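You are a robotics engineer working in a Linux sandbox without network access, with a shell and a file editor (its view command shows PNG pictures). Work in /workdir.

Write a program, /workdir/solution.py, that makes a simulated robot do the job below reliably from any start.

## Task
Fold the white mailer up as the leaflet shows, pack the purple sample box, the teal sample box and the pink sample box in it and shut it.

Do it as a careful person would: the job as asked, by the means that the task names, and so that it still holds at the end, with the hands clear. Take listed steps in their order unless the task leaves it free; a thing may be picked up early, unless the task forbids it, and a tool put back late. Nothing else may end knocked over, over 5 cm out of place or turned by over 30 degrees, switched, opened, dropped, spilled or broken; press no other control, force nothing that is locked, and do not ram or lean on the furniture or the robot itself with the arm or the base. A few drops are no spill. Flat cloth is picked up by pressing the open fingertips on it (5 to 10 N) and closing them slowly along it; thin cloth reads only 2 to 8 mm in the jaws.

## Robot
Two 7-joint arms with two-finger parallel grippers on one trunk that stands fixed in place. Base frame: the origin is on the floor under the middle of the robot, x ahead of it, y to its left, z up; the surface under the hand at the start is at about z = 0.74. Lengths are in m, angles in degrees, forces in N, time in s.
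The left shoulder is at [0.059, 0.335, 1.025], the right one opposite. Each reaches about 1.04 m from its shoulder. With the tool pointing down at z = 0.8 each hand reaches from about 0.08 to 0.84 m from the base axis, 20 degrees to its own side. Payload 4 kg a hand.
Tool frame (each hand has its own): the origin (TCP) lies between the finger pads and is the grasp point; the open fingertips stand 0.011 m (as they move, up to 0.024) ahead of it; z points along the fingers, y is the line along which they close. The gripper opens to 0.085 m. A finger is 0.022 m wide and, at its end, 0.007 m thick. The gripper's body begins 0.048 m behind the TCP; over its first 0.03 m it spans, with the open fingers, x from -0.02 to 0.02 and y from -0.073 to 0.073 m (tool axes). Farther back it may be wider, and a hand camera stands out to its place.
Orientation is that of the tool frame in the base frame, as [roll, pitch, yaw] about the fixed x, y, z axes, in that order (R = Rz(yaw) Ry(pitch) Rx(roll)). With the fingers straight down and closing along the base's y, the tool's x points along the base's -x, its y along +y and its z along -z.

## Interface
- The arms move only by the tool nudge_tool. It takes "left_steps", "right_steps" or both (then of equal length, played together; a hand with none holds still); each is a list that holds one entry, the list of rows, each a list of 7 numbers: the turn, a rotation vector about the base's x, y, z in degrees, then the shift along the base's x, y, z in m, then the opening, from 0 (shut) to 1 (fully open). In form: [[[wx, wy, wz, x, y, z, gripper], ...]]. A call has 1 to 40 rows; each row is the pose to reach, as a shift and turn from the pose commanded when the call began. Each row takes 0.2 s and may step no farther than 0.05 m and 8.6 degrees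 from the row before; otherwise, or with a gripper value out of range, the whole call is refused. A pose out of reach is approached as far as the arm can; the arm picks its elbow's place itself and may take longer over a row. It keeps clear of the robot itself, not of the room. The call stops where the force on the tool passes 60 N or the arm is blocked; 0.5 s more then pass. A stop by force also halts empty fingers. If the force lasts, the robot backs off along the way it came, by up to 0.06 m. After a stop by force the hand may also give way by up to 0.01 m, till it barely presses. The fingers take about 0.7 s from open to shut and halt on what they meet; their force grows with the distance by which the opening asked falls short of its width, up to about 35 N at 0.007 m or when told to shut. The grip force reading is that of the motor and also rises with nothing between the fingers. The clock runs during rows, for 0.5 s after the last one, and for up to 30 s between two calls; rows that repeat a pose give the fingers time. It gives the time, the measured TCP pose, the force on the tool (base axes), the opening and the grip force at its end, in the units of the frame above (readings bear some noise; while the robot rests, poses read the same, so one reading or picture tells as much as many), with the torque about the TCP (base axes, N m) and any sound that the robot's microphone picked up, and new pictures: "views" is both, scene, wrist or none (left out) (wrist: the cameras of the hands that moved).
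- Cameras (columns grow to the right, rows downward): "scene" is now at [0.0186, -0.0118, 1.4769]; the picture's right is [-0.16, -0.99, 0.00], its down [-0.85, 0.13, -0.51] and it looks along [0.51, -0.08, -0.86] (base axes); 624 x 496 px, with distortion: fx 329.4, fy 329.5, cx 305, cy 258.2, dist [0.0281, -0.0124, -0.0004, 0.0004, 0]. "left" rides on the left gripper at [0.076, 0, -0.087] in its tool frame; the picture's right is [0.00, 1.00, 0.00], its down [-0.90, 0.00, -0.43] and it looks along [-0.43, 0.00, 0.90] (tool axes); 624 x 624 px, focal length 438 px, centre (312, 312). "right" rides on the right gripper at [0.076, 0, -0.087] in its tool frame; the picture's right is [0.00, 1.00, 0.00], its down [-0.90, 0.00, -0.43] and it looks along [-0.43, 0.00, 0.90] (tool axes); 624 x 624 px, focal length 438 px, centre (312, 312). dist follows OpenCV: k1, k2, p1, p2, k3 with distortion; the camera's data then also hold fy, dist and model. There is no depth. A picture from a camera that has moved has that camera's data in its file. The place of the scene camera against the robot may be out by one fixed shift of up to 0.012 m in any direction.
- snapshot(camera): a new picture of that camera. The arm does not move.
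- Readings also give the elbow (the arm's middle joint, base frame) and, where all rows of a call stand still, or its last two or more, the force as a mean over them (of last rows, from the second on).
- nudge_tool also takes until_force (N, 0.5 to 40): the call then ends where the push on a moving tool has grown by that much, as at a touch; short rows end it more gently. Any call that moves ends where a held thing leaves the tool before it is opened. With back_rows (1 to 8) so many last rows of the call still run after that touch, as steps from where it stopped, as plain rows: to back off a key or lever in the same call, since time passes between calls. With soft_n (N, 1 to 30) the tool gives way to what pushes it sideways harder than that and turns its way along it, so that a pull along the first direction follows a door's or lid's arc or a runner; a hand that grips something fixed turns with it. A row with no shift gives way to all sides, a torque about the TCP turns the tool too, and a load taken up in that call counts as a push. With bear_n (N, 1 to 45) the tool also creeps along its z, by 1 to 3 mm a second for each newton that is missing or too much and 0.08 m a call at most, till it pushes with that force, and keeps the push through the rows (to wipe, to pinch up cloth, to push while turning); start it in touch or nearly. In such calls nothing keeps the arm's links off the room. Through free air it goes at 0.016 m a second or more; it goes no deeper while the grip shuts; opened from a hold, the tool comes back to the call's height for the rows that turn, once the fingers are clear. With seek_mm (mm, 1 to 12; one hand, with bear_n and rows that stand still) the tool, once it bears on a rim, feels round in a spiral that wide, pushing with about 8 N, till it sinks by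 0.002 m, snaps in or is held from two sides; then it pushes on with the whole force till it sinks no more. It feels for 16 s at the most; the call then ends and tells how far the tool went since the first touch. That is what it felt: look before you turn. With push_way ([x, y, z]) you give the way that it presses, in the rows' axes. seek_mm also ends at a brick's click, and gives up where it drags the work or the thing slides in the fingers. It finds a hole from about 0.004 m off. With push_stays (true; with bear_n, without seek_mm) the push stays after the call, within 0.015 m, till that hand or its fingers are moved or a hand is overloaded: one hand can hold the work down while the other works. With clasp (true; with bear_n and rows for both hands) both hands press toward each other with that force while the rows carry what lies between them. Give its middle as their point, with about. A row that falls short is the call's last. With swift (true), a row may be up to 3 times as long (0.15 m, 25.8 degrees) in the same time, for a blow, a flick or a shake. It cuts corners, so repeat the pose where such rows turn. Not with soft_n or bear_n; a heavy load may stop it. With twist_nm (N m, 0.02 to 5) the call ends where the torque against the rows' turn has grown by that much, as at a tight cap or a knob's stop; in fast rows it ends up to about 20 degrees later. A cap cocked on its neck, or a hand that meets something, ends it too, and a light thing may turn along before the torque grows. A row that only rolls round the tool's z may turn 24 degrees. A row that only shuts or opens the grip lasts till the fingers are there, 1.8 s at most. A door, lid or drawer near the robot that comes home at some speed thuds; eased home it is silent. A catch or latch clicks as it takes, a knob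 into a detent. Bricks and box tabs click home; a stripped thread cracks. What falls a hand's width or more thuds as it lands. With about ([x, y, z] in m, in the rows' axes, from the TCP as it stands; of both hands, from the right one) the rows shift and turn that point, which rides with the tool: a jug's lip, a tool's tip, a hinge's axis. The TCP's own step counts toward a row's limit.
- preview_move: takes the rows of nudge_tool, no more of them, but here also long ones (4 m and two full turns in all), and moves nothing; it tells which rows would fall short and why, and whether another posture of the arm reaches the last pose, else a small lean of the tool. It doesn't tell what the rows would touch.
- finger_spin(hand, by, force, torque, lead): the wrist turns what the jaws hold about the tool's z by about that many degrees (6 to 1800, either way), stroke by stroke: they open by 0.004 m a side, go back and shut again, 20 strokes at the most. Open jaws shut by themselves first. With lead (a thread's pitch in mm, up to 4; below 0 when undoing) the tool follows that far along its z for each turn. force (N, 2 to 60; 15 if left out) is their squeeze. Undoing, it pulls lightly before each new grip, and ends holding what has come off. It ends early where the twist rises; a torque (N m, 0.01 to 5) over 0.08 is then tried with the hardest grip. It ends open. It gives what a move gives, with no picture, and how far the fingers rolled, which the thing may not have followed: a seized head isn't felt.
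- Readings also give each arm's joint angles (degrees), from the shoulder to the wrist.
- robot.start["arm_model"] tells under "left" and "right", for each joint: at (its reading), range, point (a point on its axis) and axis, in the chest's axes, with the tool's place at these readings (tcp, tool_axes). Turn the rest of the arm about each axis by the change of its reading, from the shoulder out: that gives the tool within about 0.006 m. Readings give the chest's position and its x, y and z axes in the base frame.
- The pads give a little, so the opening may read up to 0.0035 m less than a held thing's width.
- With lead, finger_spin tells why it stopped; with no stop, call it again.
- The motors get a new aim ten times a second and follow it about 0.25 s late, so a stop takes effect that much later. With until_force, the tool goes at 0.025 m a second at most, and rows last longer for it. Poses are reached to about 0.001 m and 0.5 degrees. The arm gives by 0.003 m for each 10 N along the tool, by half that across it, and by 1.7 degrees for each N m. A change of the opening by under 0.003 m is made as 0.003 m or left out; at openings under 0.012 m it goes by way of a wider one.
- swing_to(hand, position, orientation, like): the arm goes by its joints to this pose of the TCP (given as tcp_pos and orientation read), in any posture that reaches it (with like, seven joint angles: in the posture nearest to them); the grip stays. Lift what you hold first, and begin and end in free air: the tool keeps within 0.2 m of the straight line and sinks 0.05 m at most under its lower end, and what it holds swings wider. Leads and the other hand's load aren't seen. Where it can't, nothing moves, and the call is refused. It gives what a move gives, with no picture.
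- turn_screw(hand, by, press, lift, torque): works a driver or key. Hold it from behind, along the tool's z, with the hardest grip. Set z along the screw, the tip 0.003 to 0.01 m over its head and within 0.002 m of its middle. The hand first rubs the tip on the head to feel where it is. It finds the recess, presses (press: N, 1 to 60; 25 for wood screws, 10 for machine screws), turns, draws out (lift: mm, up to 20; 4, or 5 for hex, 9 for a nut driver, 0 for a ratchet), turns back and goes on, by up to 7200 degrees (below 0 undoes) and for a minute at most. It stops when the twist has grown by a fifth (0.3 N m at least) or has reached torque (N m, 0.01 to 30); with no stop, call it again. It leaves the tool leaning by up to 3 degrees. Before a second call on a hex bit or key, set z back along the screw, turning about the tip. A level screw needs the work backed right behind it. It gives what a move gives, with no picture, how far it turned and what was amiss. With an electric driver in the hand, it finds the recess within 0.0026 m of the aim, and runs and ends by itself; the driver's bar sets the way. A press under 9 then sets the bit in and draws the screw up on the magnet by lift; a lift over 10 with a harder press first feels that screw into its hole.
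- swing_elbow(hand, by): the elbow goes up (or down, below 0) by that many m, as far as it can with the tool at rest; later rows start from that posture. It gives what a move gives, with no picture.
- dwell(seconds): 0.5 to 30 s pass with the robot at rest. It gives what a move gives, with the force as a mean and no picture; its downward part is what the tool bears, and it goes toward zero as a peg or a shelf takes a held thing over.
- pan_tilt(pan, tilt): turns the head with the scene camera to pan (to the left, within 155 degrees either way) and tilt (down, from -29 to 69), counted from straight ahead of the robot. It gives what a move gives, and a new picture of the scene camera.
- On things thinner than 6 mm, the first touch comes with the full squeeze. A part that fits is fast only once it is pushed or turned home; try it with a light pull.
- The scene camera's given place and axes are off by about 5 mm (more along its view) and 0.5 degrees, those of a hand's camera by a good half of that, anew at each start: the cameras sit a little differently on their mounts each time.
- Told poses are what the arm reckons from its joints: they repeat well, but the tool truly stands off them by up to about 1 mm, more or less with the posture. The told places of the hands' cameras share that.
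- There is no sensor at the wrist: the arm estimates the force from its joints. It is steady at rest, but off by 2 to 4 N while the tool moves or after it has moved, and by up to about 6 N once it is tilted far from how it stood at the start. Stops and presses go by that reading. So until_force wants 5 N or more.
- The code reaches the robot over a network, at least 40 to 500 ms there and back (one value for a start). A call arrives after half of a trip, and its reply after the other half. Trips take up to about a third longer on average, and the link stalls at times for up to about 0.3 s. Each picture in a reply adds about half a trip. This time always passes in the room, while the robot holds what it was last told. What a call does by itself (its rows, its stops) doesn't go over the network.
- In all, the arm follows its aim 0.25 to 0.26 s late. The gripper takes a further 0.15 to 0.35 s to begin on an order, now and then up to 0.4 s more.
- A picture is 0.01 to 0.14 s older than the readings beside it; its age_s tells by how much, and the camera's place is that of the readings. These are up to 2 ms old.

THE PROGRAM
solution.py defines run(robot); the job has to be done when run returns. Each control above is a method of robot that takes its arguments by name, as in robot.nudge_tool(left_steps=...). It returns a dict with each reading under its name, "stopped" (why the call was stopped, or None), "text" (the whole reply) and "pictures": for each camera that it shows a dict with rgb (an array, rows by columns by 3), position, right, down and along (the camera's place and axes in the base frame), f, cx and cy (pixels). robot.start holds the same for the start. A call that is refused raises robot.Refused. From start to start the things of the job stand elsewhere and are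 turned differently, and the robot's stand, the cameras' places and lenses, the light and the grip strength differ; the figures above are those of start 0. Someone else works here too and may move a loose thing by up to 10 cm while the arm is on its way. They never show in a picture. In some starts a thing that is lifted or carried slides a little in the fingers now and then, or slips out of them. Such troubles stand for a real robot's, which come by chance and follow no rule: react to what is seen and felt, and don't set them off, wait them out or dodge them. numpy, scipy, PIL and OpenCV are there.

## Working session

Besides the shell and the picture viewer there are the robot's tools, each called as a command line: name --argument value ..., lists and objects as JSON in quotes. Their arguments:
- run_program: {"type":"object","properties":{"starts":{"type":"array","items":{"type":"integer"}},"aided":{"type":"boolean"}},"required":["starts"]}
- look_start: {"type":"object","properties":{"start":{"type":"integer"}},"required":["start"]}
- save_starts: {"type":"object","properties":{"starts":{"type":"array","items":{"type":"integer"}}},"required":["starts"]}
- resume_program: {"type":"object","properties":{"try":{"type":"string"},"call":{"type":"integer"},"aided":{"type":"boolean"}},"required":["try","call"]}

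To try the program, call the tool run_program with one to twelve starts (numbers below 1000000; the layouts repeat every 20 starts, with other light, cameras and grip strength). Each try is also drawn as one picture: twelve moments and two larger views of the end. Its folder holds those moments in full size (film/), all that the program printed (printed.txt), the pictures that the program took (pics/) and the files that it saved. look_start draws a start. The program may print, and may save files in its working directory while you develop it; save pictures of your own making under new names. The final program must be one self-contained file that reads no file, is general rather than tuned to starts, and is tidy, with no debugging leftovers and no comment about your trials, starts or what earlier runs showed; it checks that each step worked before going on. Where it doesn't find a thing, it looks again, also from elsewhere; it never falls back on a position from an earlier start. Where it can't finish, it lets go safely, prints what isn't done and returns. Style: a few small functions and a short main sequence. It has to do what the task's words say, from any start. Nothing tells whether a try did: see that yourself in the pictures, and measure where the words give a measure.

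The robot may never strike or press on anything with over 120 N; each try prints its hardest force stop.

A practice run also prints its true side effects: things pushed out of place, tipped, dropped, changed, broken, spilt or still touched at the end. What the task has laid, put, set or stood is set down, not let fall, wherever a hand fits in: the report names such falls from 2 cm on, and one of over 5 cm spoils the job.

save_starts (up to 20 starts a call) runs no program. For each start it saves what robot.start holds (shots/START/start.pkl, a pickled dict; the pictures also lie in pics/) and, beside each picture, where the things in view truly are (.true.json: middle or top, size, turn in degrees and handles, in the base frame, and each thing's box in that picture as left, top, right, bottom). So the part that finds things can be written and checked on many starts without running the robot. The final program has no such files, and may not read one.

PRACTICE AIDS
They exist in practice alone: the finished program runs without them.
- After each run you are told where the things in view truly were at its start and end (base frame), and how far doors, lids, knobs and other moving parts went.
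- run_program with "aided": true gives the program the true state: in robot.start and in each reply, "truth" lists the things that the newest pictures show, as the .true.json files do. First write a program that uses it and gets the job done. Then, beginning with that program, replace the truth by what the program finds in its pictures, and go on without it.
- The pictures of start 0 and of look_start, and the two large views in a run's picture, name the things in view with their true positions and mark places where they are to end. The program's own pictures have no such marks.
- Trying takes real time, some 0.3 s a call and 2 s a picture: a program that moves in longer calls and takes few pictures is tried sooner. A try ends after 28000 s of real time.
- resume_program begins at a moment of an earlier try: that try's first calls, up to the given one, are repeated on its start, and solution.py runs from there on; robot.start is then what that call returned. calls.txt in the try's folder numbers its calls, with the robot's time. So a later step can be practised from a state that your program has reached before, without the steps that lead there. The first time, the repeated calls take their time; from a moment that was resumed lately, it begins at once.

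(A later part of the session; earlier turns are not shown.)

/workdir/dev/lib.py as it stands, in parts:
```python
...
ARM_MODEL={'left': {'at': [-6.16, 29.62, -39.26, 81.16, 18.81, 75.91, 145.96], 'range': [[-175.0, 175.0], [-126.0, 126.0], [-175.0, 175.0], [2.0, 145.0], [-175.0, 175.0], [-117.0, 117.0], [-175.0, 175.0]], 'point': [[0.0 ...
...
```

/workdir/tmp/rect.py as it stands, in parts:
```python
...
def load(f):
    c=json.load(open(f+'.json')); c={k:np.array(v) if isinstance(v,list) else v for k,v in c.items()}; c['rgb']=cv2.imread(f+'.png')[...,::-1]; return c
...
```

View /workdir/start0/pics/000_scene.png

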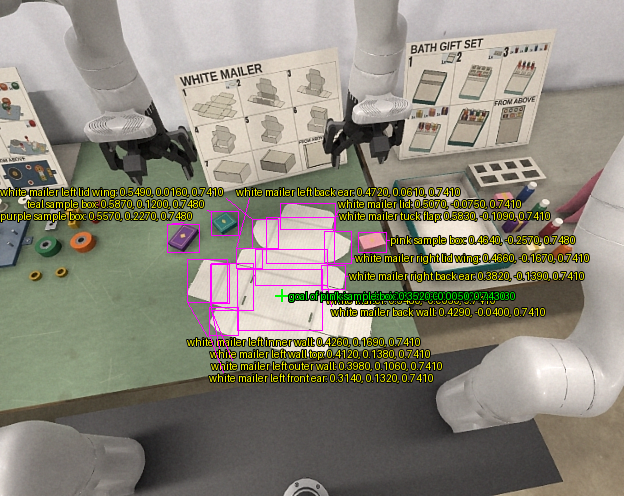

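```bash
cd /workdir; ls shots/19 shots/19/pics 2>/dev/null; python3 -c "
import json
d=json.load(open([f for f in __import__('glob').glob('shots/19/**/*scene*.true.json',recursive=True)][0]))
for t in (d if isinstance(d,list) else d['things']): print(t)
"; cat tmp/rect.py; ls runs/014_start19 runs/014_start19/film; cat runs/014_start19/calls.txt
```

```text
shots/19:
pics
start.pkl

shots/19/pics:
000_left.json
000_left.png
000_left.true.json
000_right.json
000_right.png
000_right.true.json
000_scene.json
000_scene.png
000_scene.true.json
{'name': 'white mailer', 'centre': [0.503, 0.064, 0.741], 'size': [0.176, 0.113, 0.003], 'yaw': -90.0, 'tilt': 0, 'foot_top_z': [0.74, 0.743], 'box': [281, 266, 346, 308]}
{'name': 'purple sample box', 'centre': [0.577, 0.346, 0.748], 'size': [0.07, 0.045, 0.017], 'yaw': -86.0, 'tilt': 0, 'foot_top_z': [0.74, 0.757], 'box': [217, 246, 243, 261]}
{'name': 'white mailer inside', 'top': [0.507, 0.064, 0.743], 'size': [0.132, 0.086], 'yaw': -90.0}
{'name': 'teal sample box', 'centre': [0.703, 0.358, 0.748], 'size': [0.05, 0.05, 0.017], 'yaw': 169.0, 'tilt': 0, 'foot_top_z': [0.74, 0.757], 'box': [228, 217, 248, 233]}
{'name': 'pink sample box', 'centre': [0.738, -0.131, 0.748], 'size': [0.06, 0.04, 0.017], 'yaw': 98.0, 'tilt': 0, 'foot_top_z': [0.74, 0.757], 'box': [374, 229, 392, 241]}
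{'name': 'white mailer right front ear', 'centre': [0.415, -0.045, 0.741], 'handles': [[0.419, -0.064, 0.741]], 'moves': 'turns', 'axis': [-1.0, 0.01, 0.0], 'pivot': [0.413, -0.02, 0.741], 'now': -0.0, 'shut_open': [90.0, 0.0], 'box': [340, 308, 360, 329]}
{'name': 'white mailer right outer wall', 'centre': [0.502, -0.056, 0.741], 'moves': 'turns', 'axis': [-1.0, 0.01, 0.0], 'pivot': [0.502, -0.024, 0.741], 'now': -0.0, 'shut_open': [90.0, 0.0], 'box': [343, 275, 368, 312]}
{'name': 'white mailer right wall top', 'centre': [0.501, -0.091, 0.741], 'moves': 'turns', 'axis': [-1.0, 0.01, 0.0], 'pivot': [0.501, -0.087, 0.741], 'now': 0.0, 'shut_open': [90.0, 0.0], 'box': [366, 279, 370, 311]}
{'name': 'white mailer right inner wall', 'centre': [0.501, -0.125, 0.741], 'handles': [[0.501, -0.148, 0.741]], 'moves': 'turns', 'axis': [-1.0, 0.01, 0.0], 'pivot': [0.501, -0.094, 0.741], 'now': 0.0, 'shut_open': [90.0, 0.0], 'box': [368, 279, 392, 313]}
{'name': 'white mailer front wall', 'centre': [0.415, 0.065, 0.741], 'moves': 'turns', 'axis': [0.01, 1.0, 0.0], 'pivot': [0.446, 0.065, 0.741], 'now': 0.0, 'shut_open': [90.0, 0.0], 'box': [276, 298, 342, 328]}
{'name': 'white mailer right back ear', 'centre': [0.588, -0.046, 0.741], 'handles': [[0.584, -0.066, 0.741]], 'moves': 'turns', 'axis': [-1.0, 0.01, 0.0], 'pivot': [0.591, -0.021, 0.741], 'now': 0.0, 'shut_open': [90.0, 0.0], 'box': [345, 259, 363, 276]}
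{'name': 'roller bush', 'centre': [0.65, 0.57, 0.745], 'size': [0.024, 0.024, 0.01], 'yaw': -90.0, 'tilt': 0, 'foot_top_z': [0.74, 0.75], 'box': [169, 226, 177, 233]}
{'name': 'white mailer back wall', 'centre': [0.591, 0.064, 0.741], 'moves': 'turns', 'axis': [-0.01, -1.0, 0.0], 'pivot': [0.559, 0.064, 0.741], 'now': -0.0, 'shut_open': [90.0, 0.0], 'box': [290, 252, 347, 275]}
{'name': 'pinch roller', 'centre': [0.73, 0.53, 0.751], 'size': [0.051, 0.051, 0.022], 'yaw': -90.0, 'tilt': 0, 'foot_top_z': [0.74, 0.762], 'box': [185, 206, 202, 220]}
{'name': 'roller bush', 'centre': [0.65, 0.63, 0.745], 'size': [0.024, 0.024, 0.01], 'yaw': -90.0, 'tilt': 0, 'foot_top_z': [0.74, 0.75], 'box': [152, 223, 160, 230]}
{'name': 'white mailer left inner wall', 'centre': [0.504, 0.253, 0.741], 'handles': [[0.504, 0.277, 0.741]], 'moves': 'turns', 'axis': [1.0, -0.01, 0.0], 'pivot': [0.504, 0.222, 0.741], 'now': 0.0, 'shut_open': [90.0, 0.0], 'box': [238, 262, 266, 294]}
import cv2,json,numpy as np
def load(f):
    c=json.load(open(f+'.json')); c={k:np.array(v) if isinstance(v,list) else v for k,v in c.items()}; c['rgb']=cv2.imread(f+'.png')[...,::-1]; return c
def proj(c,P):
    d=P-c['position']; z=d@c['along']; x=d@c['right']/z; y=d@c['down']/z
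    if 'dist' in c:
        k1,k2,p1,p2,k3=c['dist']; r=x*x+y*y; s=1+k1*r+k2*r*r+k3*r**3
        x,y=x*s+2*p1*x*y+p2*(r+2*x*x), y*s+p1*(r+2*y*y)+2*p2*x*y
    return np.stack([c['f']*x+c['cx'],c.get('fy',c['f'])*y+c['cy']],-1)
def rect(c,ctr,yaw,x0,x1,y0,y1,res,z=0.743):
    X,Y=np.meshgrid(np.arange(x0,x1,res),np.arange(y1,y0,-res))
    a=np.radians(yaw)
    P=np.stack([ctr[0]+X*np.cos(a)-Y*np.sin(a),ctr[1]+X*np.sin(a)+Y*np.cos(a),X*0+z],-1)
    uv=(proj(c,P)-0.5).astype(np.float32)
    return cv2.remap(np.ascontiguousarray(c['rgb']),uv[...,0],uv[...,1],cv2.INTER_CUBIC)
def grid(im,x0,x1,y0,y1,res,step=0.01):
    im=im.copy(); o=im.copy()
    for x in np.arange(np.ceil(x0/step)*step,x1,step):
        u=int(round((x-x0)/res)); cv2.line(o,(u,0),(u,im.shape[0]),(255,0,0) if round(x*1000)%50==0 else (0,0,255),1)
        if round(x*1000)%50==0: cv2.putText(im,str(round(x*1000)),(u,12),0,.45,(255,255,0),1)
    for y in np.arange(np.ceil(y0/step)*step,y1,step):
        v=int(round((y1-y)/res)); cv2.line(o,(0,v),(im.shape[1],v),(255,0,0) if round(y*1000)%50==0 else (0,0,255),1)
        if round(y*1000)%50==0: cv2.putText(im,str(round(y*1000)),(0,v),0,.45,(255,255,0),1)
    return cv2.addWeighted(im,.75,o,.25,0)
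if __name__=='__main__':
    b=(-0.24,0.24,-0.13,0.30,0.0004)
    ims=[rect(load(f'runs/002_start0/pics/{n}_left'),[0.348,-0.003],-114,*b) for n in ('009','010','011','012')]
    o=ims[0].copy()
    for i in (3,1,2):
        m=ims[i].min(-1)>70
        m=cv2.erode(cv2.dilate(m.astype(np.uint8),np.ones((15,15))),np.ones((3,3)))>0
        m&=cv2.erode((ims[i][...,1]>75).astype(np.uint8),np.ones((1,1)))>0
        o[m]=ims[i][m]
    cv2.imwrite('tmp/a.png',grid(o,*b)[...,::-1])
runs/014_start19:
calls.txt
film
film.png
pics
printed.txt
solution.py

runs/014_start19/film:
00_0s.png
01_13s.png
02_25s.png
03_29s.png
04_34s.png
05_35s.png
06_45s.png
07_49s.png
08_58s.png
09_65s.png
10_69s.png
11_72s.png
1 13.0 s swing_to
2 16.7 s swing_to
3 18.8 s nudge_tool
4 20.8 s nudge_tool
5 22.3 s nudge_tool
6 25.2 s nudge_tool
7 27.0 s nudge_tool
8 28.7 s nudge_tool
9 28.9 s snapshot
10 31.1 s nudge_tool
11 31.2 s snapshot
12 33.8 s nudge_tool
13 33.9 s snapshot
14 35.3 s nudge_tool
15 35.5 s snapshot
16 37.1 s nudge_tool
17 42.3 s nudge_tool
18 44.9 s dwell
19 45.1 s snapshot
20 48.4 s nudge_tool
21 48.6 s snapshot
22 49.8 s nudge_tool
23 51.5 s nudge_tool
24 52.9 s nudge_tool
25 57.9 s nudge_tool
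26 58.1 s snapshot
27 59.3 s nudge_tool
28 65.0 s dwell
29 65.1 s snapshot
30 69.1 s nudge_tool
31 69.3 s snapshot
32 72.0 s nudge_tool
```

```bash
cd /workdir; ls tmp runs/002_start0/pics runs/003_start0/pics runs/004_start0/pics; python3 -c "
import json,glob
seen={}
for f in glob.glob('shots/*/pics/*.true.json'):
    d=json.load(open(f))
    d=d if isinstance(d,list) else d['things']
    m=[t for t in d if t['name']=='white mailer']
    if not m: continue
    m=m[0]
    import numpy as np
    a=np.radians(m['yaw']); R=np.array([[np.cos(a),np.sin(a)],[-np.sin(a),np.cos(a)]])
    for t in d:
        if t['name'].startswith('white mailer ') and 'pivot' in t:
            L=lambda p:R@(np.array(p[:2])-m['centre'][:2])*1000
            seen.setdefault(t['name'],[]).append(np.r_[L(t['pivot']),L(t['centre']),L(t['handles'][0]) if 'handles' in t else [0,0]])
for k,v in sorted(seen.items()): print(k,len(v),np.mean(v,0).round(1))
"
```

```text
runs/002_start0/pics:
000_left.json
000_left.png
000_right.json
000_right.png
000_scene.json
000_scene.png
002_left.json
002_left.png
003_left.json
003_left.png
005_left.json
005_left.png
006_left.json
006_left.png
007_left.json
007_left.png
009_left.json
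009_left.png
009_scene.json
009_scene.png
010_left.json
010_left.png
010_scene.json
010_scene.png
011_left.json
011_left.png
011_scene.json
011_scene.png
012_left.json
012_left.png
012_scene.json
012_scene.png

runs/003_start0/pics:
000_left.json
000_left.png
000_right.json
000_right.png
000_scene.json
000_scene.png
005_left.json
005_left.png
007_left.json
007_left.png
010_left.json
010_left.png
012_left.json
012_left.png
014_left.json
014_left.png

runs/004_start0/pics:
000_left.json
000_left.png
000_right.json
000_right.png
000_scene.json
000_scene.png
012_scene.json
012_scene.png
021_scene.json
021_scene.png
023_scene.json
023_scene.png
025_scene.json
025_scene.png
027_scene.json
027_scene.png
029_scene.json
029_scene.png
031_scene.json
031_scene.png
033_scene.json
033_scene.png
035_scene.json
035_scene.png
037_scene.json
037_scene.png

tmp:
a.png
b.png
m0.png
m12.png
m18.png
m6.png
rect.py
sil.py
white mailer back wall 48 [ 0.2 56.4  0.1 88.1  0.   0. ]
white mailer front wall 27 [ -0.1 -56.6   0.1 -87.8   0.    0. ]
white mailer left back ear 45 [ -84.6   88.8 -109.7   86.6 -129.3   82.9]
white mailer left front ear 18 [ -84.8  -88.7 -109.8  -86.7 -129.5  -82.6]
white mailer left inner wall 45 [-1.580e+02  2.000e-01 -1.891e+02  3.000e-01 -2.124e+02  3.000e-01]
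white mailer left lid wing 33 [ -76.6  173.1  -99.8  175.1 -122.6  186.3]
white mailer left outer wall 21 [-8.830e+01 -2.000e-01 -1.199e+02  1.000e-01  0.000e+00  0.000e+00]
white mailer left wall top 30 [-1.514e+02  2.000e-01 -1.549e+02  1.000e-01  0.000e+00  0.000e+00]
white mailer lid 42 [  0.2 119.6   0.2 174.4   0.    0. ]
white mailer right back ear 54 [ 85.   88.5 110.1  86.4 129.8  82.5]
white mailer right front ear 33 [ 85.  -88.9 110.1 -86.8 129.5 -82.8]
white mailer right inner wall 48 [ 1.582e+02 -1.000e-01  1.893e+02 -3.000e-01  2.126e+02 -2.000e-01]
white mailer right lid wing 48 [ 77.3 172.7 100.7 174.7 123.3 186.1]
white mailer right outer wall 54 [ 8.83e+01 -0.00e+00  1.20e+02 -1.00e-01  0.00e+00  0.00e+00]
white mailer right wall top 54 [ 1.513e+02 -1.000e-01  1.549e+02 -2.000e-01  0.000e+00  0.000e+00]
white mailer tuck flap 27 [  0.4 229.2   0.4 257.    0.3 277.3]
```

View /workdir/runs/002_start0/pics/005_left.png

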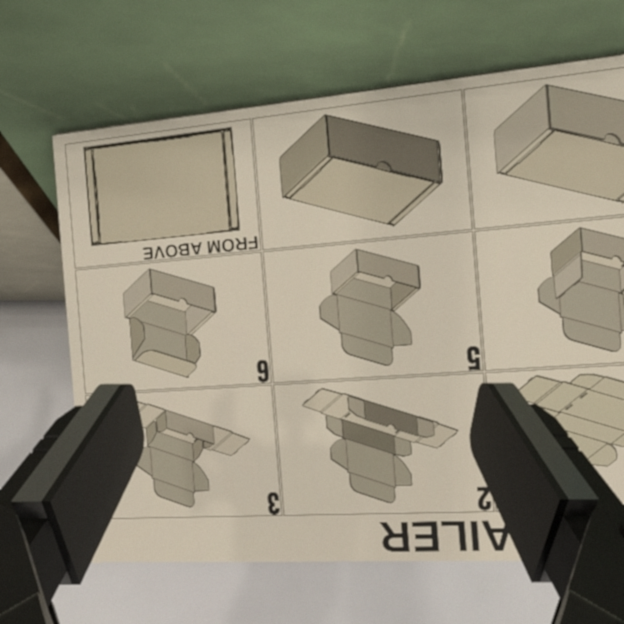

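View /workdir/tmp/a.png

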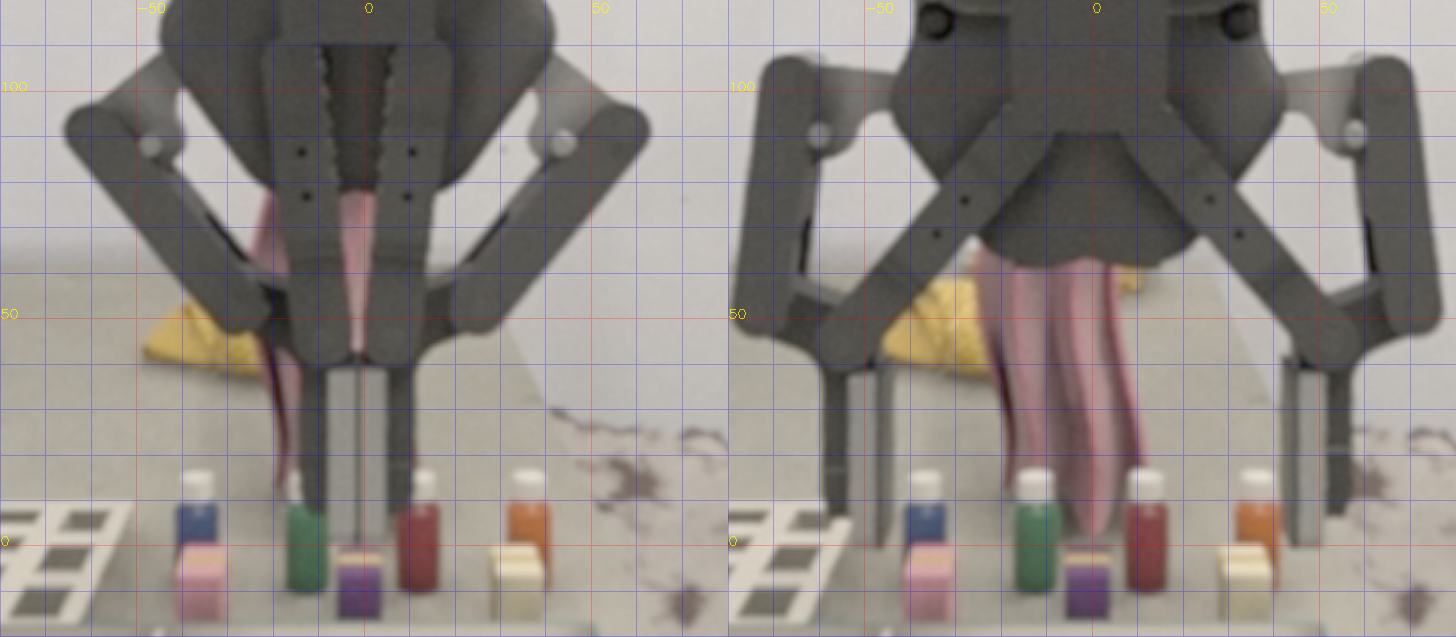

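```bash
cd /workdir; cat > dev/layouts.py <<'E'
import json,glob,numpy as np
def layouts():
    L={}
    for s in range(20):
        T={}
        for f in glob.glob(f'/workdir/shots/{s}/pics/*.true.json'):
            d=json.load(open(f)); d=d if isinstance(d,list) else d['things']
            for t in d: T[t['name']]=t
        L[s]=T
    return L
if __name__=='__main__':
    for s,T in layouts().items():
        m=T.get('white mailer')
        if not m: print(s,'no mailer',list(T)); continue
        a=np.radians(m['yaw']); R=np.array([[np.cos(a),np.sin(a)],[-np.sin(a),np.cos(a)]])
        o=''
        for n in ('purple','teal','pink'):
            t=T.get(n+' sample box')
            o+=f" {n} "+(str((R@(np.array(t['centre'][:2])-m['centre'][:2])*1000).round().astype(int).tolist())+f" {(t['yaw']-m['yaw']+90)%180-90:.0f}" if t else '-')
        print(s,m['centre'][:2],m['yaw'],o)
E
python3 dev/layouts.py
```

```text
0 [0.348, -0.003] -114.0  purple [-295, 97] 79 teal [-210, 168] 56 pink [185, 209] 32
1 [0.356, -0.096] -65.0  purple [-249, 148] -8 teal [-186, 305] -8 pink [197, 158] 86
2 [0.563, 0.008] -74.0  purple [-152, 287] -30 teal [-212, 201] -90 pink [287, 17] -60
3 [0.409, -0.047] -96.0  purple [-289, -56] -33 teal [-207, 157] -59 pink [197, 130] -79
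4 [0.35, -0.037] -66.0  purple [-212, 214] 15 teal [-166, 326] 44 pink [268, 151] -10
5 [0.415, -0.044] -98.0  purple [-267, 74] 25 teal [-145, 282] 10 pink [187, 105] 13
6 [0.336, -0.092] -73.0  purple [-232, 250] -52 teal [-82, 355] 0 pink [195, 161] 8
7 [0.333, 0.095] -98.0  purple [-189, 174] -75 teal [-340, 144] -80 pink [214, 134] -74
8 [0.331, -0.073] -77.0  purple [-233, 136] 18 teal [-147, 293] -39 pink [167, 265] -8
9 [0.32, 0.041] -96.0  purple [-247, 154] -59 teal [-306, 250] 83 pink [225, 136] 9
10 [0.385, -0.058] -66.0  purple [-259, 166] 37 teal [-86, 338] 3 pink [264, 107] -42
11 [0.472, -0.162] -71.0  purple [-285, 199] -1 teal [-141, 322] 51 pink [199, 209] 60
12 [0.41, 0.168] -69.0  purple [-216, 158] -45 teal [-173, 284] -17 pink [254, 138] 1
13 [0.433, 0.08] -118.0  purple [-286, -17] 84 teal [-228, 148] 74 pink [131, 327] -35
14 [0.486, 0.056] -102.0  purple [-225, 146] -35 teal [-149, 264] -35 pink [229, 130] -5
15 [0.419, 0.101] -80.0  purple [-341, 157] 1 teal [-255, 181] 81 pink [203, 153] -26
16 [0.325, 0.03] -89.0  purple [-272, 71] -63 teal [-203, 172] -1 pink [179, 194] 48
17 [0.375, 0.071] -85.0  purple [-263, 129] -20 teal [-235, 215] 23 pink [169, 215] -63
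18 [0.312, 0.056] -94.0  purple [-219, 152] 29 teal [-265, 286] -61 pink [186, 241] 72
19 [0.503, 0.064] -90.0  purple [-282, 74] 4 teal [-294, 200] 79 pink [195, 235] 8
```

View /workdir/tmp/m0.png

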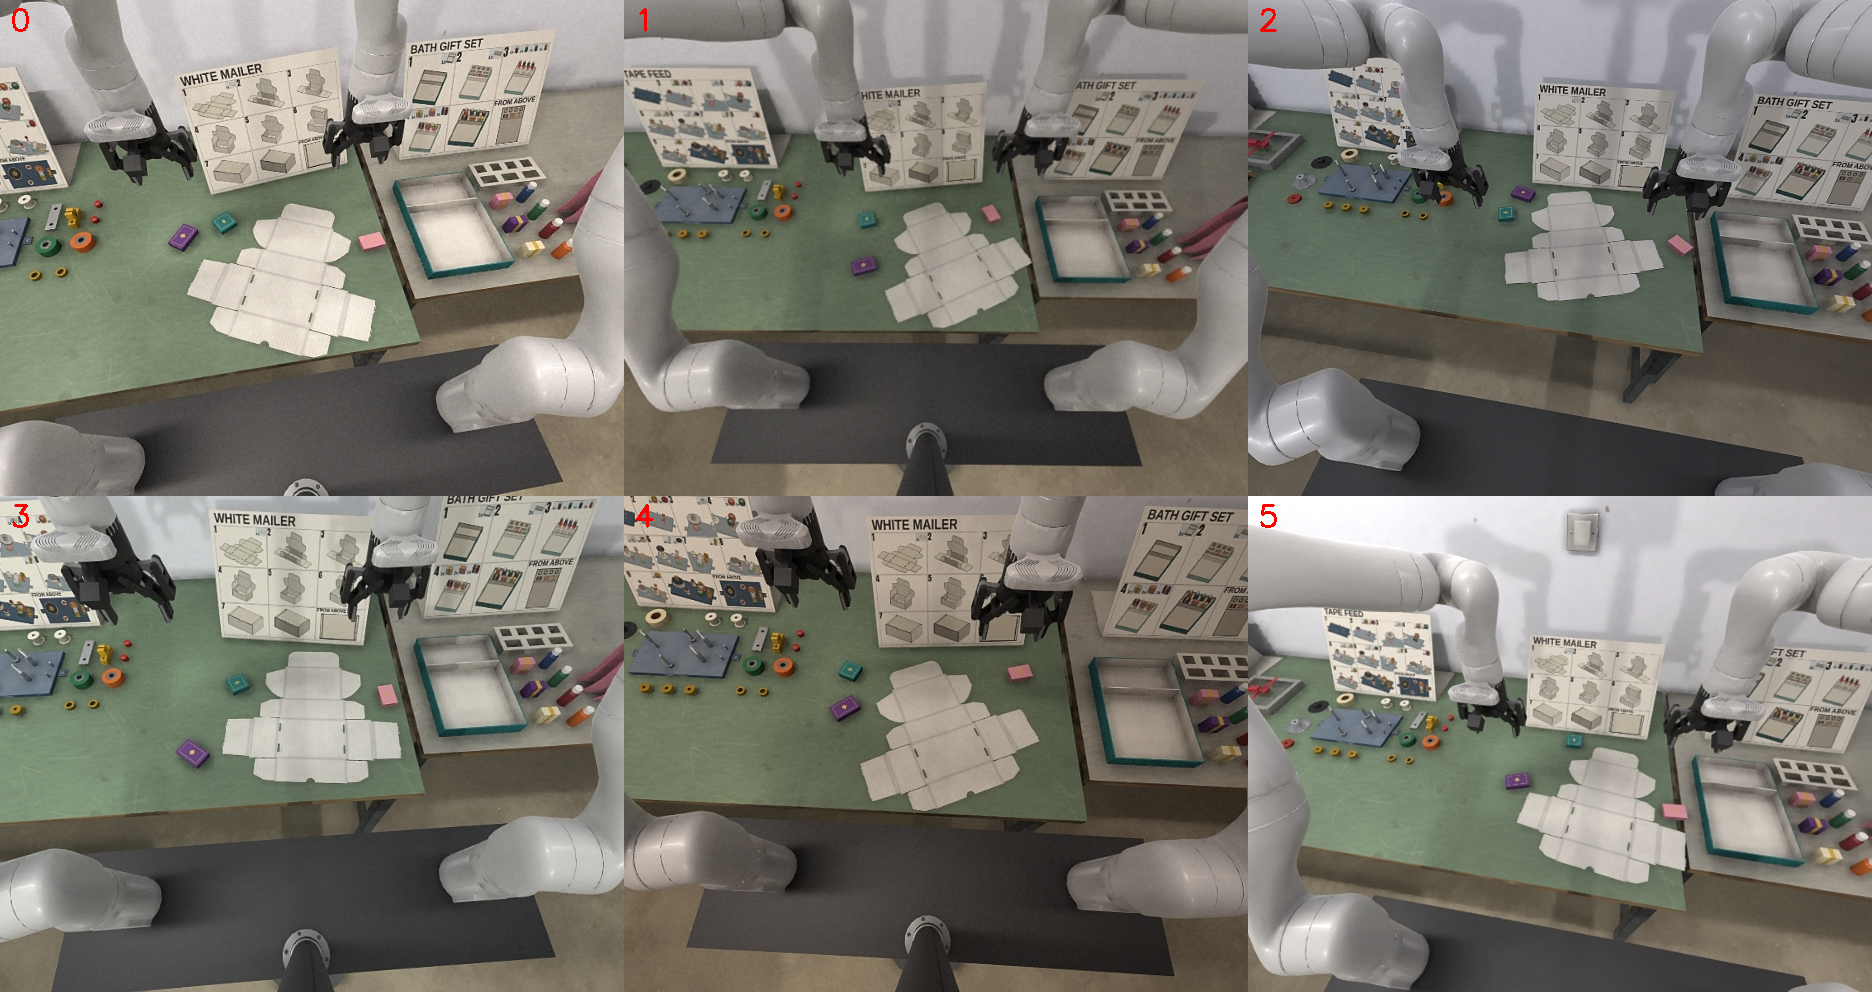

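```bash
cd /workdir; mkdir -p old; cp -r dev old/dev1; cat > dev/a_model.py <<'E'
"""Fold a roll-end mailer, pack three sample boxes in it and shut it.

Lengths are in mm and angles in degrees. Moves are planned in the mailer's frame: the origin lies on the
table under the middle of its floor, x points to the right, y to the lid and z up.
"""
import cv2
import numpy as np
from scipy.spatial.transform import Rotation

X, Y, Z = np.eye(3)
TABLE = 740.0
CARD = 3.0
HANDS = {1: 'right', -1: 'left'}


class Failed(Exception):
    """A step could not be done."""


def vec(*values):
    return np.array(values, float)


def rot(axis, degrees):
    return Rotation.from_rotvec(np.asarray(axis, float) * degrees, degrees=True).as_matrix()


def rotvec(matrix):
    return Rotation.from_matrix(matrix).as_rotvec(degrees=True)


def rect(x0, x1, y0, y1):
    return [(x0, y0), (x1, y0), (x1, y1), (x0, y1)]


# ---------------------------------------------------------------- the card

def cut_panels():
    """Each panel of the blank: its parent, a point of its crease, the way it extends and its outline."""
    ear = [(85, 59), (138, 59), (138, 101), (118, 116), (85, 118)]
    panels = {
        'floor': (None, None, None, rect(-88.2, 88.2, -56.5, 56.5)),
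        'front': ('floor', (0, -56.5), (0, -1), rect(-85, 85, -119, -56.5)),
        'back': ('floor', (0, 56.5), (0, 1), rect(-85, 85, 56.5, 119.6)),
        'lid': ('back', (0, 119.6), (0, 1), rect(-77, 77, 119.6, 229.2)),
        'tuck': ('lid', (0, 229.2), (0, 1),
                 [(-74, 229.2), (74, 229.2), (74, 270), (58, 287), (-58, 287), (-74, 270)]),
    }
    for sign, side in HANDS.items():
        for name, parent, crease, outline in (
                ('front ear', 'front', 85, [(x, -y) for x, y in ear]),
                ('back ear', 'back', 85, ear),
                ('outer', 'floor', 88.2, rect(88.2, 151.3, -58, 58)),
                ('top', side + ' outer', 151.3, rect(151.3, 158.2, -55, 55)),
                ('inner', side + ' top', 158.2, [(158.2, -54), (220, -50), (220, 50), (158.2, 54)]),
                ('wing', 'lid', 77, [(77, 121), (133, 166), (133, 202), (77, 222)])):
            panels[f'{side} {name}'] = (parent, (sign * crease, 0), (sign, 0), [(sign * x, y) for x, y in outline])
    return panels


PANELS = cut_panels()


def placed(panel, bends):
    """Turn and shift that take a panel from the flat blank to its place with the creases at these bends."""
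    parent, crease, way, _ = PANELS[panel]
    if parent is None:
        return np.eye(3), np.zeros(3)
    turn, shift = placed(parent, bends)
    own = rot(np.cross([*way, 0], Z), bends.get(panel, 0))
    pivot = vec(*crease, CARD / 2)
    return turn @ own, shift + turn @ (pivot - own @ pivot)


def spot_on(panel, bends, x, y, z=0):
    turn, shift = placed(panel, bends)
    return turn @ vec(x, y, z) + shift


def within(outline, points):
    """How far points lie inside a convex outline (below 0: outside)."""
    corners = np.array(outline, float)
    normals = (np.roll(corners, -1, 0) - corners) @ [[0, 1], [-1, 0]]
    normals /= np.linalg.norm(normals, axis=1)[:, None]
    normals *= np.sign(np.sum((corners.mean(0) - corners) * normals, 1))[:, None]
    return (points[..., :2] @ normals.T - np.sum(corners * normals, 1)).min(-1)


# ---------------------------------------------------------------- the hand

def tool(camera, lean=0, toward=0):
    """Fingers down, with the hand's camera at one azimuth and its body leaning toward another."""
    return rot(rot(Z, toward) @ Y, lean) @ rot(Z, camera) @ rot(X, 180)


def tip_ahead(gap):
    """How far the fingertips stand ahead of the TCP at this opening."""
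    return np.sqrt(57.1 ** 2 - (gap / 2 - 4.9) ** 2) - 32.6


def finger_points(gap=0):
    """Points on the fingers, in tool axes from the middle between the fingertips."""
    return np.array([(x, side * y, -up) for up in range(0, 48, 2) for x in (-11, 0, 11) for side in (1, -1)
                     for y in (gap / 2, gap / 2 + (7 if up < 7 else 8.7 + 0.475 * up))])


def against(panel, bends, spot, hand, gap=0):
    """Where the fingertips are when they touch the outside of a panel, over a spot of the flat blank."""
    turn, shift = placed(panel, bends)
    points = finger_points(gap) @ hand.T @ turn + [*spot, 0]
    return turn @ vec(*spot, -points[within(PANELS[panel][3], points) > 0, 2].max()) + shift


def resting(hand, gap=0):
    """Height of the middle between the fingertips when their lowest corner is at height 0."""
    return -(finger_points(gap) @ hand.T)[:, 2].min()

E
cat > dev/b_rig.py <<'E'

# ---------------------------------------------------------------- the arms

class Arm:
    """Kinematics of one arm, from the model that the robot gives."""

    def __init__(self, model, chest):
        self.zero = np.array(model['at'])
        self.limits = np.array(model['range'])
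        self.points = (np.array(model['point']) + chest) * 1000
        self.axes = np.array(model['axis'])
        self.tcp = (np.array(model['tcp']) + chest) * 1000
        self.hand = np.array(model['tool_axes']).T

    def forward(self, joints):
        turn, shift, points, axes = np.eye(3), np.zeros(3), [], []
        for point, axis, own in zip(self.points, self.axes, rot(self.axes, (joints - self.zero)[:, None])):
            points.append(turn @ point + shift)
            axes.append(turn @ axis)
            turn, shift = turn @ own, shift + turn @ (point - own @ point)
        return turn @ self.tcp + shift, turn @ self.hand, np.array(points), np.array(axes)

    def inverse(self, place, hand, swivel):
        """Joint angles with the elbow up and swung outward by swivel."""
        joints, free = vec(0, 30, -swivel, 85, 15, 70, 0), [0, 1, 3, 4, 5, 6]
        for _ in range(60):
            tcp, turn, points, axes = self.forward(joints)
            error = np.r_[(place - tcp) / 300, np.radians(rotvec(hand @ turn.T))]
            slope = np.vstack([np.cross(axes, tcp - points).T / 300, axes.T])[:, free]
            step = np.degrees(np.linalg.solve(slope.T @ slope + 1e-3 * np.eye(6), slope.T @ error))
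            joints[free] += step / max(1, abs(step).max() / 15)
            if abs(step).max() < 0.05:
                break
        return (joints + 180) % 360 - 180


class Rig:
    """Moves the fingertips in the mailer's frame.

    With side = -1 that frame is mirrored and the hands swap, so that each step is written for the right side
    alone: the hand on that side is WORK and the other one is HOLD.
    """

    def __init__(self, robot):
        self.robot, self.reply, self.side = robot, robot.start, 1
        self.pose = np.zeros(3)
        self.arms = {name: Arm(robot.start['arm_model'][name], robot.start['chest position']) for name in HANDS.values()}
        self.aim = {name: self.reading(name) for name in HANDS.values()}
        self.gap = {name: min(85, self.reply[name + '_finger_gap'] * 1000) for name in HANDS.values()}

    def name(self, role):
        return HANDS[role * self.side]

    def reading(self, name):
        return (np.array(self.reply[name + '_tcp_pos']) * 1000,
                Rotation.from_euler('xyz', self.reply[name + '_orientation'], degrees=True).as_matrix())

    def frame(self):
        return rot(Z, self.pose[2]) * [self.side, 1, 1], vec(*self.pose[:2], TABLE)

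    def to_base(self, tip, hand, gap):
        turn, origin = self.frame()
        hand = turn @ hand * [1, self.side, 1]
        return origin + turn @ tip - hand[:, 2] * tip_ahead(gap), hand

    def from_base(self, place, hand, gap):
        turn, origin = self.frame()
        return turn.T @ (place + hand[:, 2] * tip_ahead(gap) - origin), turn.T @ hand * [1, self.side, 1]

    def at(self, role):
        """The fingertips' place, the hand's turn and the opening that were last asked for."""
        name = self.name(role)
        return (*self.from_base(*self.aim[name], self.gap[name]), self.gap[name])

    def tip(self, role):
        name = self.name(role)
        return self.from_base(*self.reading(name), self.gap[name])[0]

    def force(self, role):
        return self.frame()[0].T @ self.reply[self.name(role) + '_wrist_force']

    def rows(self, role, points, step):
        """Cut a path into rows. A point is a place, or a tuple of place, hand turn and perhaps opening."""
        rows, last = [], self.at(role)
        for point in points:
            point = point if isinstance(point, tuple) else (point,)
            point = (np.array(point[0], float), *point[1:], *last[len(point):])
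            shift, turn, opening = point[0] - last[0], rotvec(point[1] @ last[1].T), point[2] - last[2]
            count = int(max(np.linalg.norm(shift) / step, np.linalg.norm(turn) / 8, abs(opening) / 25) * 0.999) + 1
            for share in np.arange(1, count + 1) / count:
                gap = last[2] + share * opening
                rows.append((*self.to_base(last[0] + share * shift, rot(turn, share) @ last[1], gap), gap))
            last = point
        return rows

    def go(self, role, points, step=40, **options):
        """Move a hand along a path, by at most step a row. Gives why it stopped early, or None."""
        name, rows = self.name(role), self.rows(role, points, step)
        while rows:
            place, hand = self.aim[name]
            steps = []
            while rows and len(steps) < 40 and np.linalg.norm(rotvec(rows[0][1] @ hand.T)) < 165:
                *self.aim[name], self.gap[name] = row = rows.pop(0)
                steps.append(np.r_[rotvec(row[1] @ hand.T), (row[0] - place) / 1000, row[2] / 85].tolist())
            self.reply = self.robot.nudge_tool(**{name + '_steps': [steps]}, **options)
            if self.reply['stopped'] or 'out of reach' in self.reply['text']:
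                self.aim[name] = self.reading(name)
                return self.reply['stopped'] or 'out of reach'
        return None

    def swing(self, role, tip, hand, swivel=25):
        """Take a hand to a pose in free air by its joints."""
        name = self.name(role)
        place, hand = self.to_base(vec(*tip), hand, self.gap[name])
        self.reply = self.robot.swing_to(
            hand=name, position=(place / 1000).tolist(), like=self.arms[name].inverse(place, hand, swivel).tolist(),
            orientation=Rotation.from_matrix(hand).as_euler('xyz', degrees=True).tolist())
        self.aim[name] = self.reading(name)

    def wait(self, seconds):
        self.reply = self.robot.dwell(seconds=seconds)


WORK, HOLD = 1, -1

E
cat > dev/x_dev.py <<'E'

# ---- development aids
np.set_printoptions(precision=1,suppress=True,linewidth=200)
TN={'front wall':'front','back wall':'back','tuck flap':'tuck'}
def tname(n):
    n=n[13:]; return TN.get(n,n.replace(' wall top',' top').replace(' wall','').replace('lid wing','wing'))
def abbr(n): return ''.join(w[0] for w in n.split()).upper() if ' ' in n else n
BENDS={}; THINGS={}
def truth(g,tag='',cams=('scene',),fit=True):
    T={}
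    for c in cams:
        for t in g.robot.snapshot(camera=c).get('truth') or []: T[t['name']]=t
    THINGS.update(T)
    B={tname(n):t['now'] for n,t in T.items() if n.startswith('white mailer ') and 'now' in t}
    BENDS.update(B)
    m=T.get('white mailer'); o=''
    if m:
        new=vec(m['centre'][0]*1000,m['centre'][1]*1000,m['yaw'])
        P=[(np.array(T['white mailer '+n]['pivot'][:2])*1000,q) for n,q in (('left outer wall',(-88.3,0)),('right outer wall',(88.3,0)),('front wall',(0,-56.5)),('back wall',(0,56.4))) if 'white mailer '+n in T]+[(new[:2].copy(),(0,0))]
        ax=[np.degrees(np.arctan2(*(np.array(T['white mailer '+n]['axis'][:2])[::-1])))+d for n,d in (('left outer wall',-90),('right outer wall',90),('front wall',180),('back wall',0)) if 'white mailer '+n in T]
        if ax: new[2]+=np.clip(np.mean([(a-new[2]+180)%360-180 for a in ax]),-.5,.5)*0.6
        new[:2]=np.mean([p-rot(Z,new[2])[:2,:2]@q for p,q in P],0)
        o=f"{new} z{m['centre'][2]*1000:.0f} t{m['tilt']}"
        if fit: g.pose=new
    print('  T',tag,o,' '.join(f"{abbr(n)}={v:.0f}" for n,v in sorted(B.items()) if abs(v)>1.5))
def show(g,tag='',roles=(WORK,)):
    print(f"[{g.reply['clock']:.0f}s] {tag}",*[f"{g.name(r)[0].upper()} tip{g.tip(r)} err{g.tip(r)-g.at(r)[0]} F{g.force(r)} g{g.reply[g.name(r)+'_finger_gap']*1000:.1f}" for r in roles])
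def joints(g): print('   q',*[np.round(g.reply[h+'_joint angles']).astype(int) for h in ('left','right')],*[np.round(g.reply[h+'_elbow'],2).tolist() for h in ('left','right')])
class Loud:
    def __init__(s,r): s.r=r; s.start=r.start; s.Refused=r.Refused; s.n=0
    def __getattr__(s,k):
        def f(**a):
            r=getattr(s.r,k)(**a); s.n+=1
            extra=[l for l in r['text'].split('\n') if l.strip() and not l.startswith(('clock','left_','right_','chest','head','left joints','right joints'))]
            if extra and k not in('snapshot','preview_move'): print(f'   ! {s.n} {k}',' | '.join(extra)[:260])
            return r
        return f
def rig(robot,pose=None,gaps=None):
    if 'arm_model' not in robot.start: robot.start['arm_model']=ARM_MODEL
    g=Rig(Loud(robot))
    if pose is not None: g.pose=vec(*pose)
    for h in g.gap:
        if g.gap[h]<5: g.gap[h]=0
    if gaps: g.gap.update(gaps)
    truth(g,'start')
    return g
def mark(g,tag): print(f'## call {g.robot.n} {tag} pose',g.pose.round(1).tolist(),g.gap)
E
grep '^ARM_MODEL' dev/lib.py >> dev/x_dev.py
cat > dev/mk <<'E'
#!/bin/sh
cd /workdir; cat dev/a_model.py dev/b_rig.py dev/c_steps.py dev/x_dev.py "$@" > solution.py; python3 -c "import solution"
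E
grep -n "short\|reach" runs/014_start19/printed.txt; python3 -c "
import pickle; d=pickle.load(open('shots/19/start.pkl','rb')); print(d.keys())"
```

```text
11:   ! right hand out of reach, approached as far as the arm can: row 1 (row 1: joint 4 at its end (1 is at the shoulder); short by 0.005 m and 0.0 degrees)
dict_keys(['stopped', 'text', 'clock', 'left_tcp_pos', 'left_orientation', 'left_wrist_force', 'left_ft_torque', 'left_finger_gap', 'left_finger_force', 'left_joint angles', 'left_elbow', 'right_tcp_pos', 'right_orientation', 'right_wrist_force', 'right_ft_torque', 'right_finger_gap', 'right_finger_force', 'right_joint angles', 'right_elbow', 'chest position', 'chest axes', 'head pan, tilt', 'pictures', 'arm_model'])
```

```bash
cd /workdir; cat > dev/c_steps.py <<'E'

# ---------------------------------------------------------------- folding

def park(g, role, hand):
    """Take a hand up and out to its side, and give it the turn for its next step."""
    tip = g.at(role)[0]
    if tip[2] < 150:
        g.go(role, [tip - g.at(role)[1][:, 2] * 60, [role * 230, tip[1], 170]])
    g.swing(role, [role * 230, -10, 190], hand)


def pin(g, x, y, hand, gap, depth=11):
    """Press the card down on the table with the holding hand."""
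    down = vec(x, y, CARD + resting(hand, gap))
    g.go(HOLD, [(down - hand[:, 2] * 110, hand, gap), down + 7 * Z])
    g.go(HOLD, [down - depth * Z], step=6)


def pry(panel, crease, edge, depth, bends):
    """Path on which the side of the shut fingers, pushed against a panel's edge, takes that edge up."""
    out = vec(*PANELS[crease][2], 0)
    return [spot_on(panel, {crease: bend}, *edge) + out * (11 - np.interp(bend, [14, 45, 60], [depth, 3, 0]))
            - Z * np.interp(bend, [35, 65], [0, 12]) for bend in bends]


def reach_edge(g, path, crease, hand, depth):
    """Set the shut fingers on the table beside an edge and push them against it."""
    beside = path[0] + vec(*PANELS[crease][2], 0) * (depth + 7)
    g.go(WORK, [(beside + 80 * Z, hand, 0), beside + 8 * Z])
    g.go(WORK, [beside, path[0]], step=5)


def raise_front(g):
    hand, holder = tool(90), tool(0, 40, 180)
    park(g, HOLD, holder)
    park(g, WORK, hand)
    pin(g, -12, 64, holder, 85, depth=13)
    path = pry('front', 'front', (40, -119), 13, range(0, 86, 3))
    reach_edge(g, path, 'front', hand, 13); show(g,'pushed',(1,-1))
    path += [against('front', {'front': bend}, (40, -106), hand) for bend in range(90, 141, 5)]
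    g.go(WORK, path)
    g.wait(4); show(g,'over'); truth(g)
    g.go(WORK, [against('front', {'front': bend}, (40, -106), hand) for bend in (125, 110, 90, 70)] + [[40, -100, 90]])


def raise_back(g):
    hand, holder = tool(255), tool(0, 20, 180)
    park(g, HOLD, holder)
    park(g, WORK, hand)
    pin(g, -135, 0, holder, 85, depth=13)
    edge = (112, 209.5)
    path = [p + 7 * X for p in pry('right wing', 'back', edge, 12, np.arange(0, 25, 1.5))]
    reach_edge(g, path, 'back', hand, 12); show(g,'pushed',(1,-1))
    g.go(WORK, path); show(g,'25'); truth(g,fit=False)
    bends = np.arange(25, 86, 3)
    path = [(p + 7 * X, tool(260, np.interp(bend, [25, 55], [0, 20]), 0))
            for bend, p in zip(bends, pry('right wing', 'back', edge, 12, bends))]
    hand = path[-1][1]
    g.go(WORK, path); show(g,'85'); truth(g,fit=False)
    def behind(bends): return [against('right wing', {'back': bend}, (112, 190), hand) for bend in bends]
    g.go(WORK, behind(range(90, 143, 4)))
    g.wait(4); show(g,'over'); truth(g,fit=False)
    g.go(WORK, behind(range(135, 64, -10)))
    g.go(WORK, [g.at(WORK)[0] + 90 * X])

E
cat > dev/e.py <<'E'
def run(robot):
    g=rig(robot); g.side=1
    raise_front(g); truth(g,'front'); joints(g); mark(g,'front')
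    park(g,HOLD,tool(0,20,180)); park(g,WORK,tool(90))
    g.side=-1
    raise_back(g); truth(g,'back'); joints(g); mark(g,'back')
E
dev/mk dev/e.py
```

```text
(no output)
```

run_program --starts '[19]' --aided true

```text
start 19: the program ran to its end; ended at 97 s after 32 calls; force stops 0; side effects: mailer right side is still touched; picture: runs/015_start19/film.png
truly, at the start (base frame, m): white mailer middle [0.503, 0.064, 0.741], turned -90.0 degrees; purple sample box middle [0.577, 0.346, 0.748], turned -86.0 degrees; white mailer inside top [0.507, 0.064, 0.743], turned -90.0 degrees; teal sample box middle [0.703, 0.358, 0.748], turned 169.0 degrees; pink sample box middle [0.738, -0.131, 0.748], turned 98.0 degrees; white mailer right front ear middle [0.415, -0.045, 0.741], turned to -0.0 degrees (shut 90.0, open 0.0); white mailer right outer wall middle [0.502, -0.056, 0.741], turned to -0.0 degrees (shut 90.0, open 0.0); white mailer right wall top middle [0.501, -0.091, 0.741], turned to 0.0 degrees (shut 90.0, open 0.0); white mailer right inner wall middle [0.501, -0.125, 0.741], turned to 0.0 degrees (shut 90.0, open 0.0); white mailer front wall middle [0.415, 0.065, 0.741], turned to 0.0 degrees (shut 90.0, open 0.0); white mailer right back ear middle [0.588, -0.046, 0.741], turned to 0.0 degrees (shut 90.0, open 0.0); roller bush middle [0.65, 0.57, 0.745], turned -90.0 degrees; white mailer back wall middle [0.591, 0.064, 0.741], turned to -0.0 degrees (shut 90.0, open 0.0); pinch roller middle [0.73, 0.53, 0.751], turned -90.0 degrees; roller bush middle [0.65, 0.63, 0.745], turned -90.0 degrees; white mailer left inner wall middle [0.504, 0.253, 0.741], turned to 0.0 degrees (shut 90.0, open 0.0)
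truly, at the end (base frame, m): white mailer middle [0.504, 0.068, 0.742], turned -89.0 degrees; purple sample box middle [0.577, 0.346, 0.748], turned -86.0 degrees; white mailer inside top [0.508, 0.068, 0.743], turned -89.0 degrees; teal sample box middle [0.703, 0.358, 0.748], turned 169.0 degrees; pink sample box middle [0.738, -0.131, 0.748], turned 98.0 degrees; white mailer right wall top middle [0.507, -0.087, 0.741], turned to 1.9 degrees (shut 90.0, open 0.0); white mailer right outer wall middle [0.506, -0.052, 0.741], turned to -0.1 degrees (shut 90.0, open 0.0); white mailer right inner wall middle [0.508, -0.121, 0.743], turned to -0.0 degrees (shut 90.0, open 0.0); white mailer right back ear middle [0.593, -0.04, 0.742], turned to 1.0 degrees (shut 90.0, open 0.0); white mailer right front ear middle [0.42, -0.044, 0.742], turned to 1.3 degrees (shut 90.0, open 0.0); white mailer back wall middle [0.592, 0.07, 0.742], turned to -0.1 degrees (shut 90.0, open 0.0); white mailer front wall middle [0.416, 0.066, 0.742], turned to 0.1 degrees (shut 90.0, open 0.0); white mailer left back ear middle [0.589, 0.18, 0.742], turned to 0.1 degrees (shut 90.0, open 0.0); white mailer left lid wing middle [0.677, 0.171, 0.742], turned to 0.0 degrees (shut 90.0, open 0.0); white mailer right lid wing middle [0.681, -0.029, 0.742], turned to 0.1 degrees (shut 90.0, open 0.0); white mailer left inner wall middle [0.501, 0.257, 0.742], turned to -0.0 degrees (shut 90.0, open 0.0)
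truly, parts that move: white mailer right front ear turns from 90 (shut) to 0 (open) degrees: -0 at the start, -0 to 1.9 on the way, 1.3 at the end; white mailer right outer wall turns from 90 (shut) to 0 (open) degrees: -0 at the start, -0.2 to 1.8 on the way, -0.1 at the end; white mailer right wall top turns from 90 (shut) to 0 (open) degrees: 0 at the start, 0 to 1.9 on the way, 1.9 at the end; white mailer right inner wall turns from 90 (shut) to 0 (open) degrees: 0 at the start, 0 to 0 on the way, -0 at the end; white mailer front wall turns from 90 (shut) to 0 (open) degrees: 0 at the start, 0 to 0.1 on the way, 0.1 at the end; white mailer right back ear turns from 90 (shut) to 0 (open) degrees: 0 at the start, 0 to 1 on the way, 1 at the end; white mailer back wall turns from 90 (shut) to 0 (open) degrees: -0 at the start, -0.1 to 13.4 on the way, -0.1 at the end; white mailer left inner wall turns from 90 (shut) to 0 (open) degrees: 0 at the start, 0 to 0 on the way, -0 at the end
  T start [502.6  64.3 -90.3] z741 t0 
[32s] pushed R tip[  41.6 -125.2   -0.3] err[ 1.6 -8.2 -0.3] F[  0.4 -11.8   4.2] g0.0 L tip[-11.   67.5   9.4] err[ 1.   3.5 12.3] F[-2.7 -0.6 20.4] g85.6
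[45s] over R tip[ 40.7 -24.4  40.2] err[ 0.7 -0.3  0.3] F[-2.6 -0.7  1. ] g0.0
  T  [508.2  63.6 -90. ] z741 t0 
  T front [508.2  63.6 -90. ] z741 t0 
   q [-11  60 -28  92 -31  32 114] [ 32  39 -22  92  17  53 -60] [0.42, 0.41, 1.24] [0.29, -0.2, 1.35]
## call 12 front pose [508.2, 63.6, -90.0] {'right': np.float64(0.0), 'left': np.float64(85.0)}
[75s] pushed L tip[123.4 212.8   2.3] err[4.4 4.3 2.3] F[ 4.8  5.9 -0.3] g0.0 R tip[-134.     0.7    6.4] err[ 1.   0.7 12.6] F[ 0.6 -4.  22.5] g85.6
[79s] 25 L tip[121.3 201.3  64. ] err[2.3 2.5 1.7] F[ 2.5  3.  -0.1] g0.0
  T  [502.6  67.6 -88.2] z745 t2 back=13 LW=8 lid=11 RFE=2 RO=2
[84s] 85 L tip[119.5  81.6 142.5] err[ 0.5 -0.8  0.7] F[ 1.  -0.8 -0.2] g0.0
  T  [503.2  67.8 -88.9] z742 t0 RT=2
[92s] over L tip[111.8 -42.9  92.3] err[-0.2 -0.5  0.5] F[ 0.2 -0.1 -0.9] g0.0
  T  [503.9  68.  -88.9] z742 t0 RT=2
  T back [504.4  68.1 -88.9] z742 t0 RT=2
   q [-22  51 -35  71   7  63 165] [  5  50 -21 100  -7  26  79] [0.36, 0.46, 1.29] [0.38, -0.31, 1.3]
## call 32 back pose [504.4, 68.1, -88.9] {'right': np.float64(85.0), 'left': np.float64(0.0)}
```

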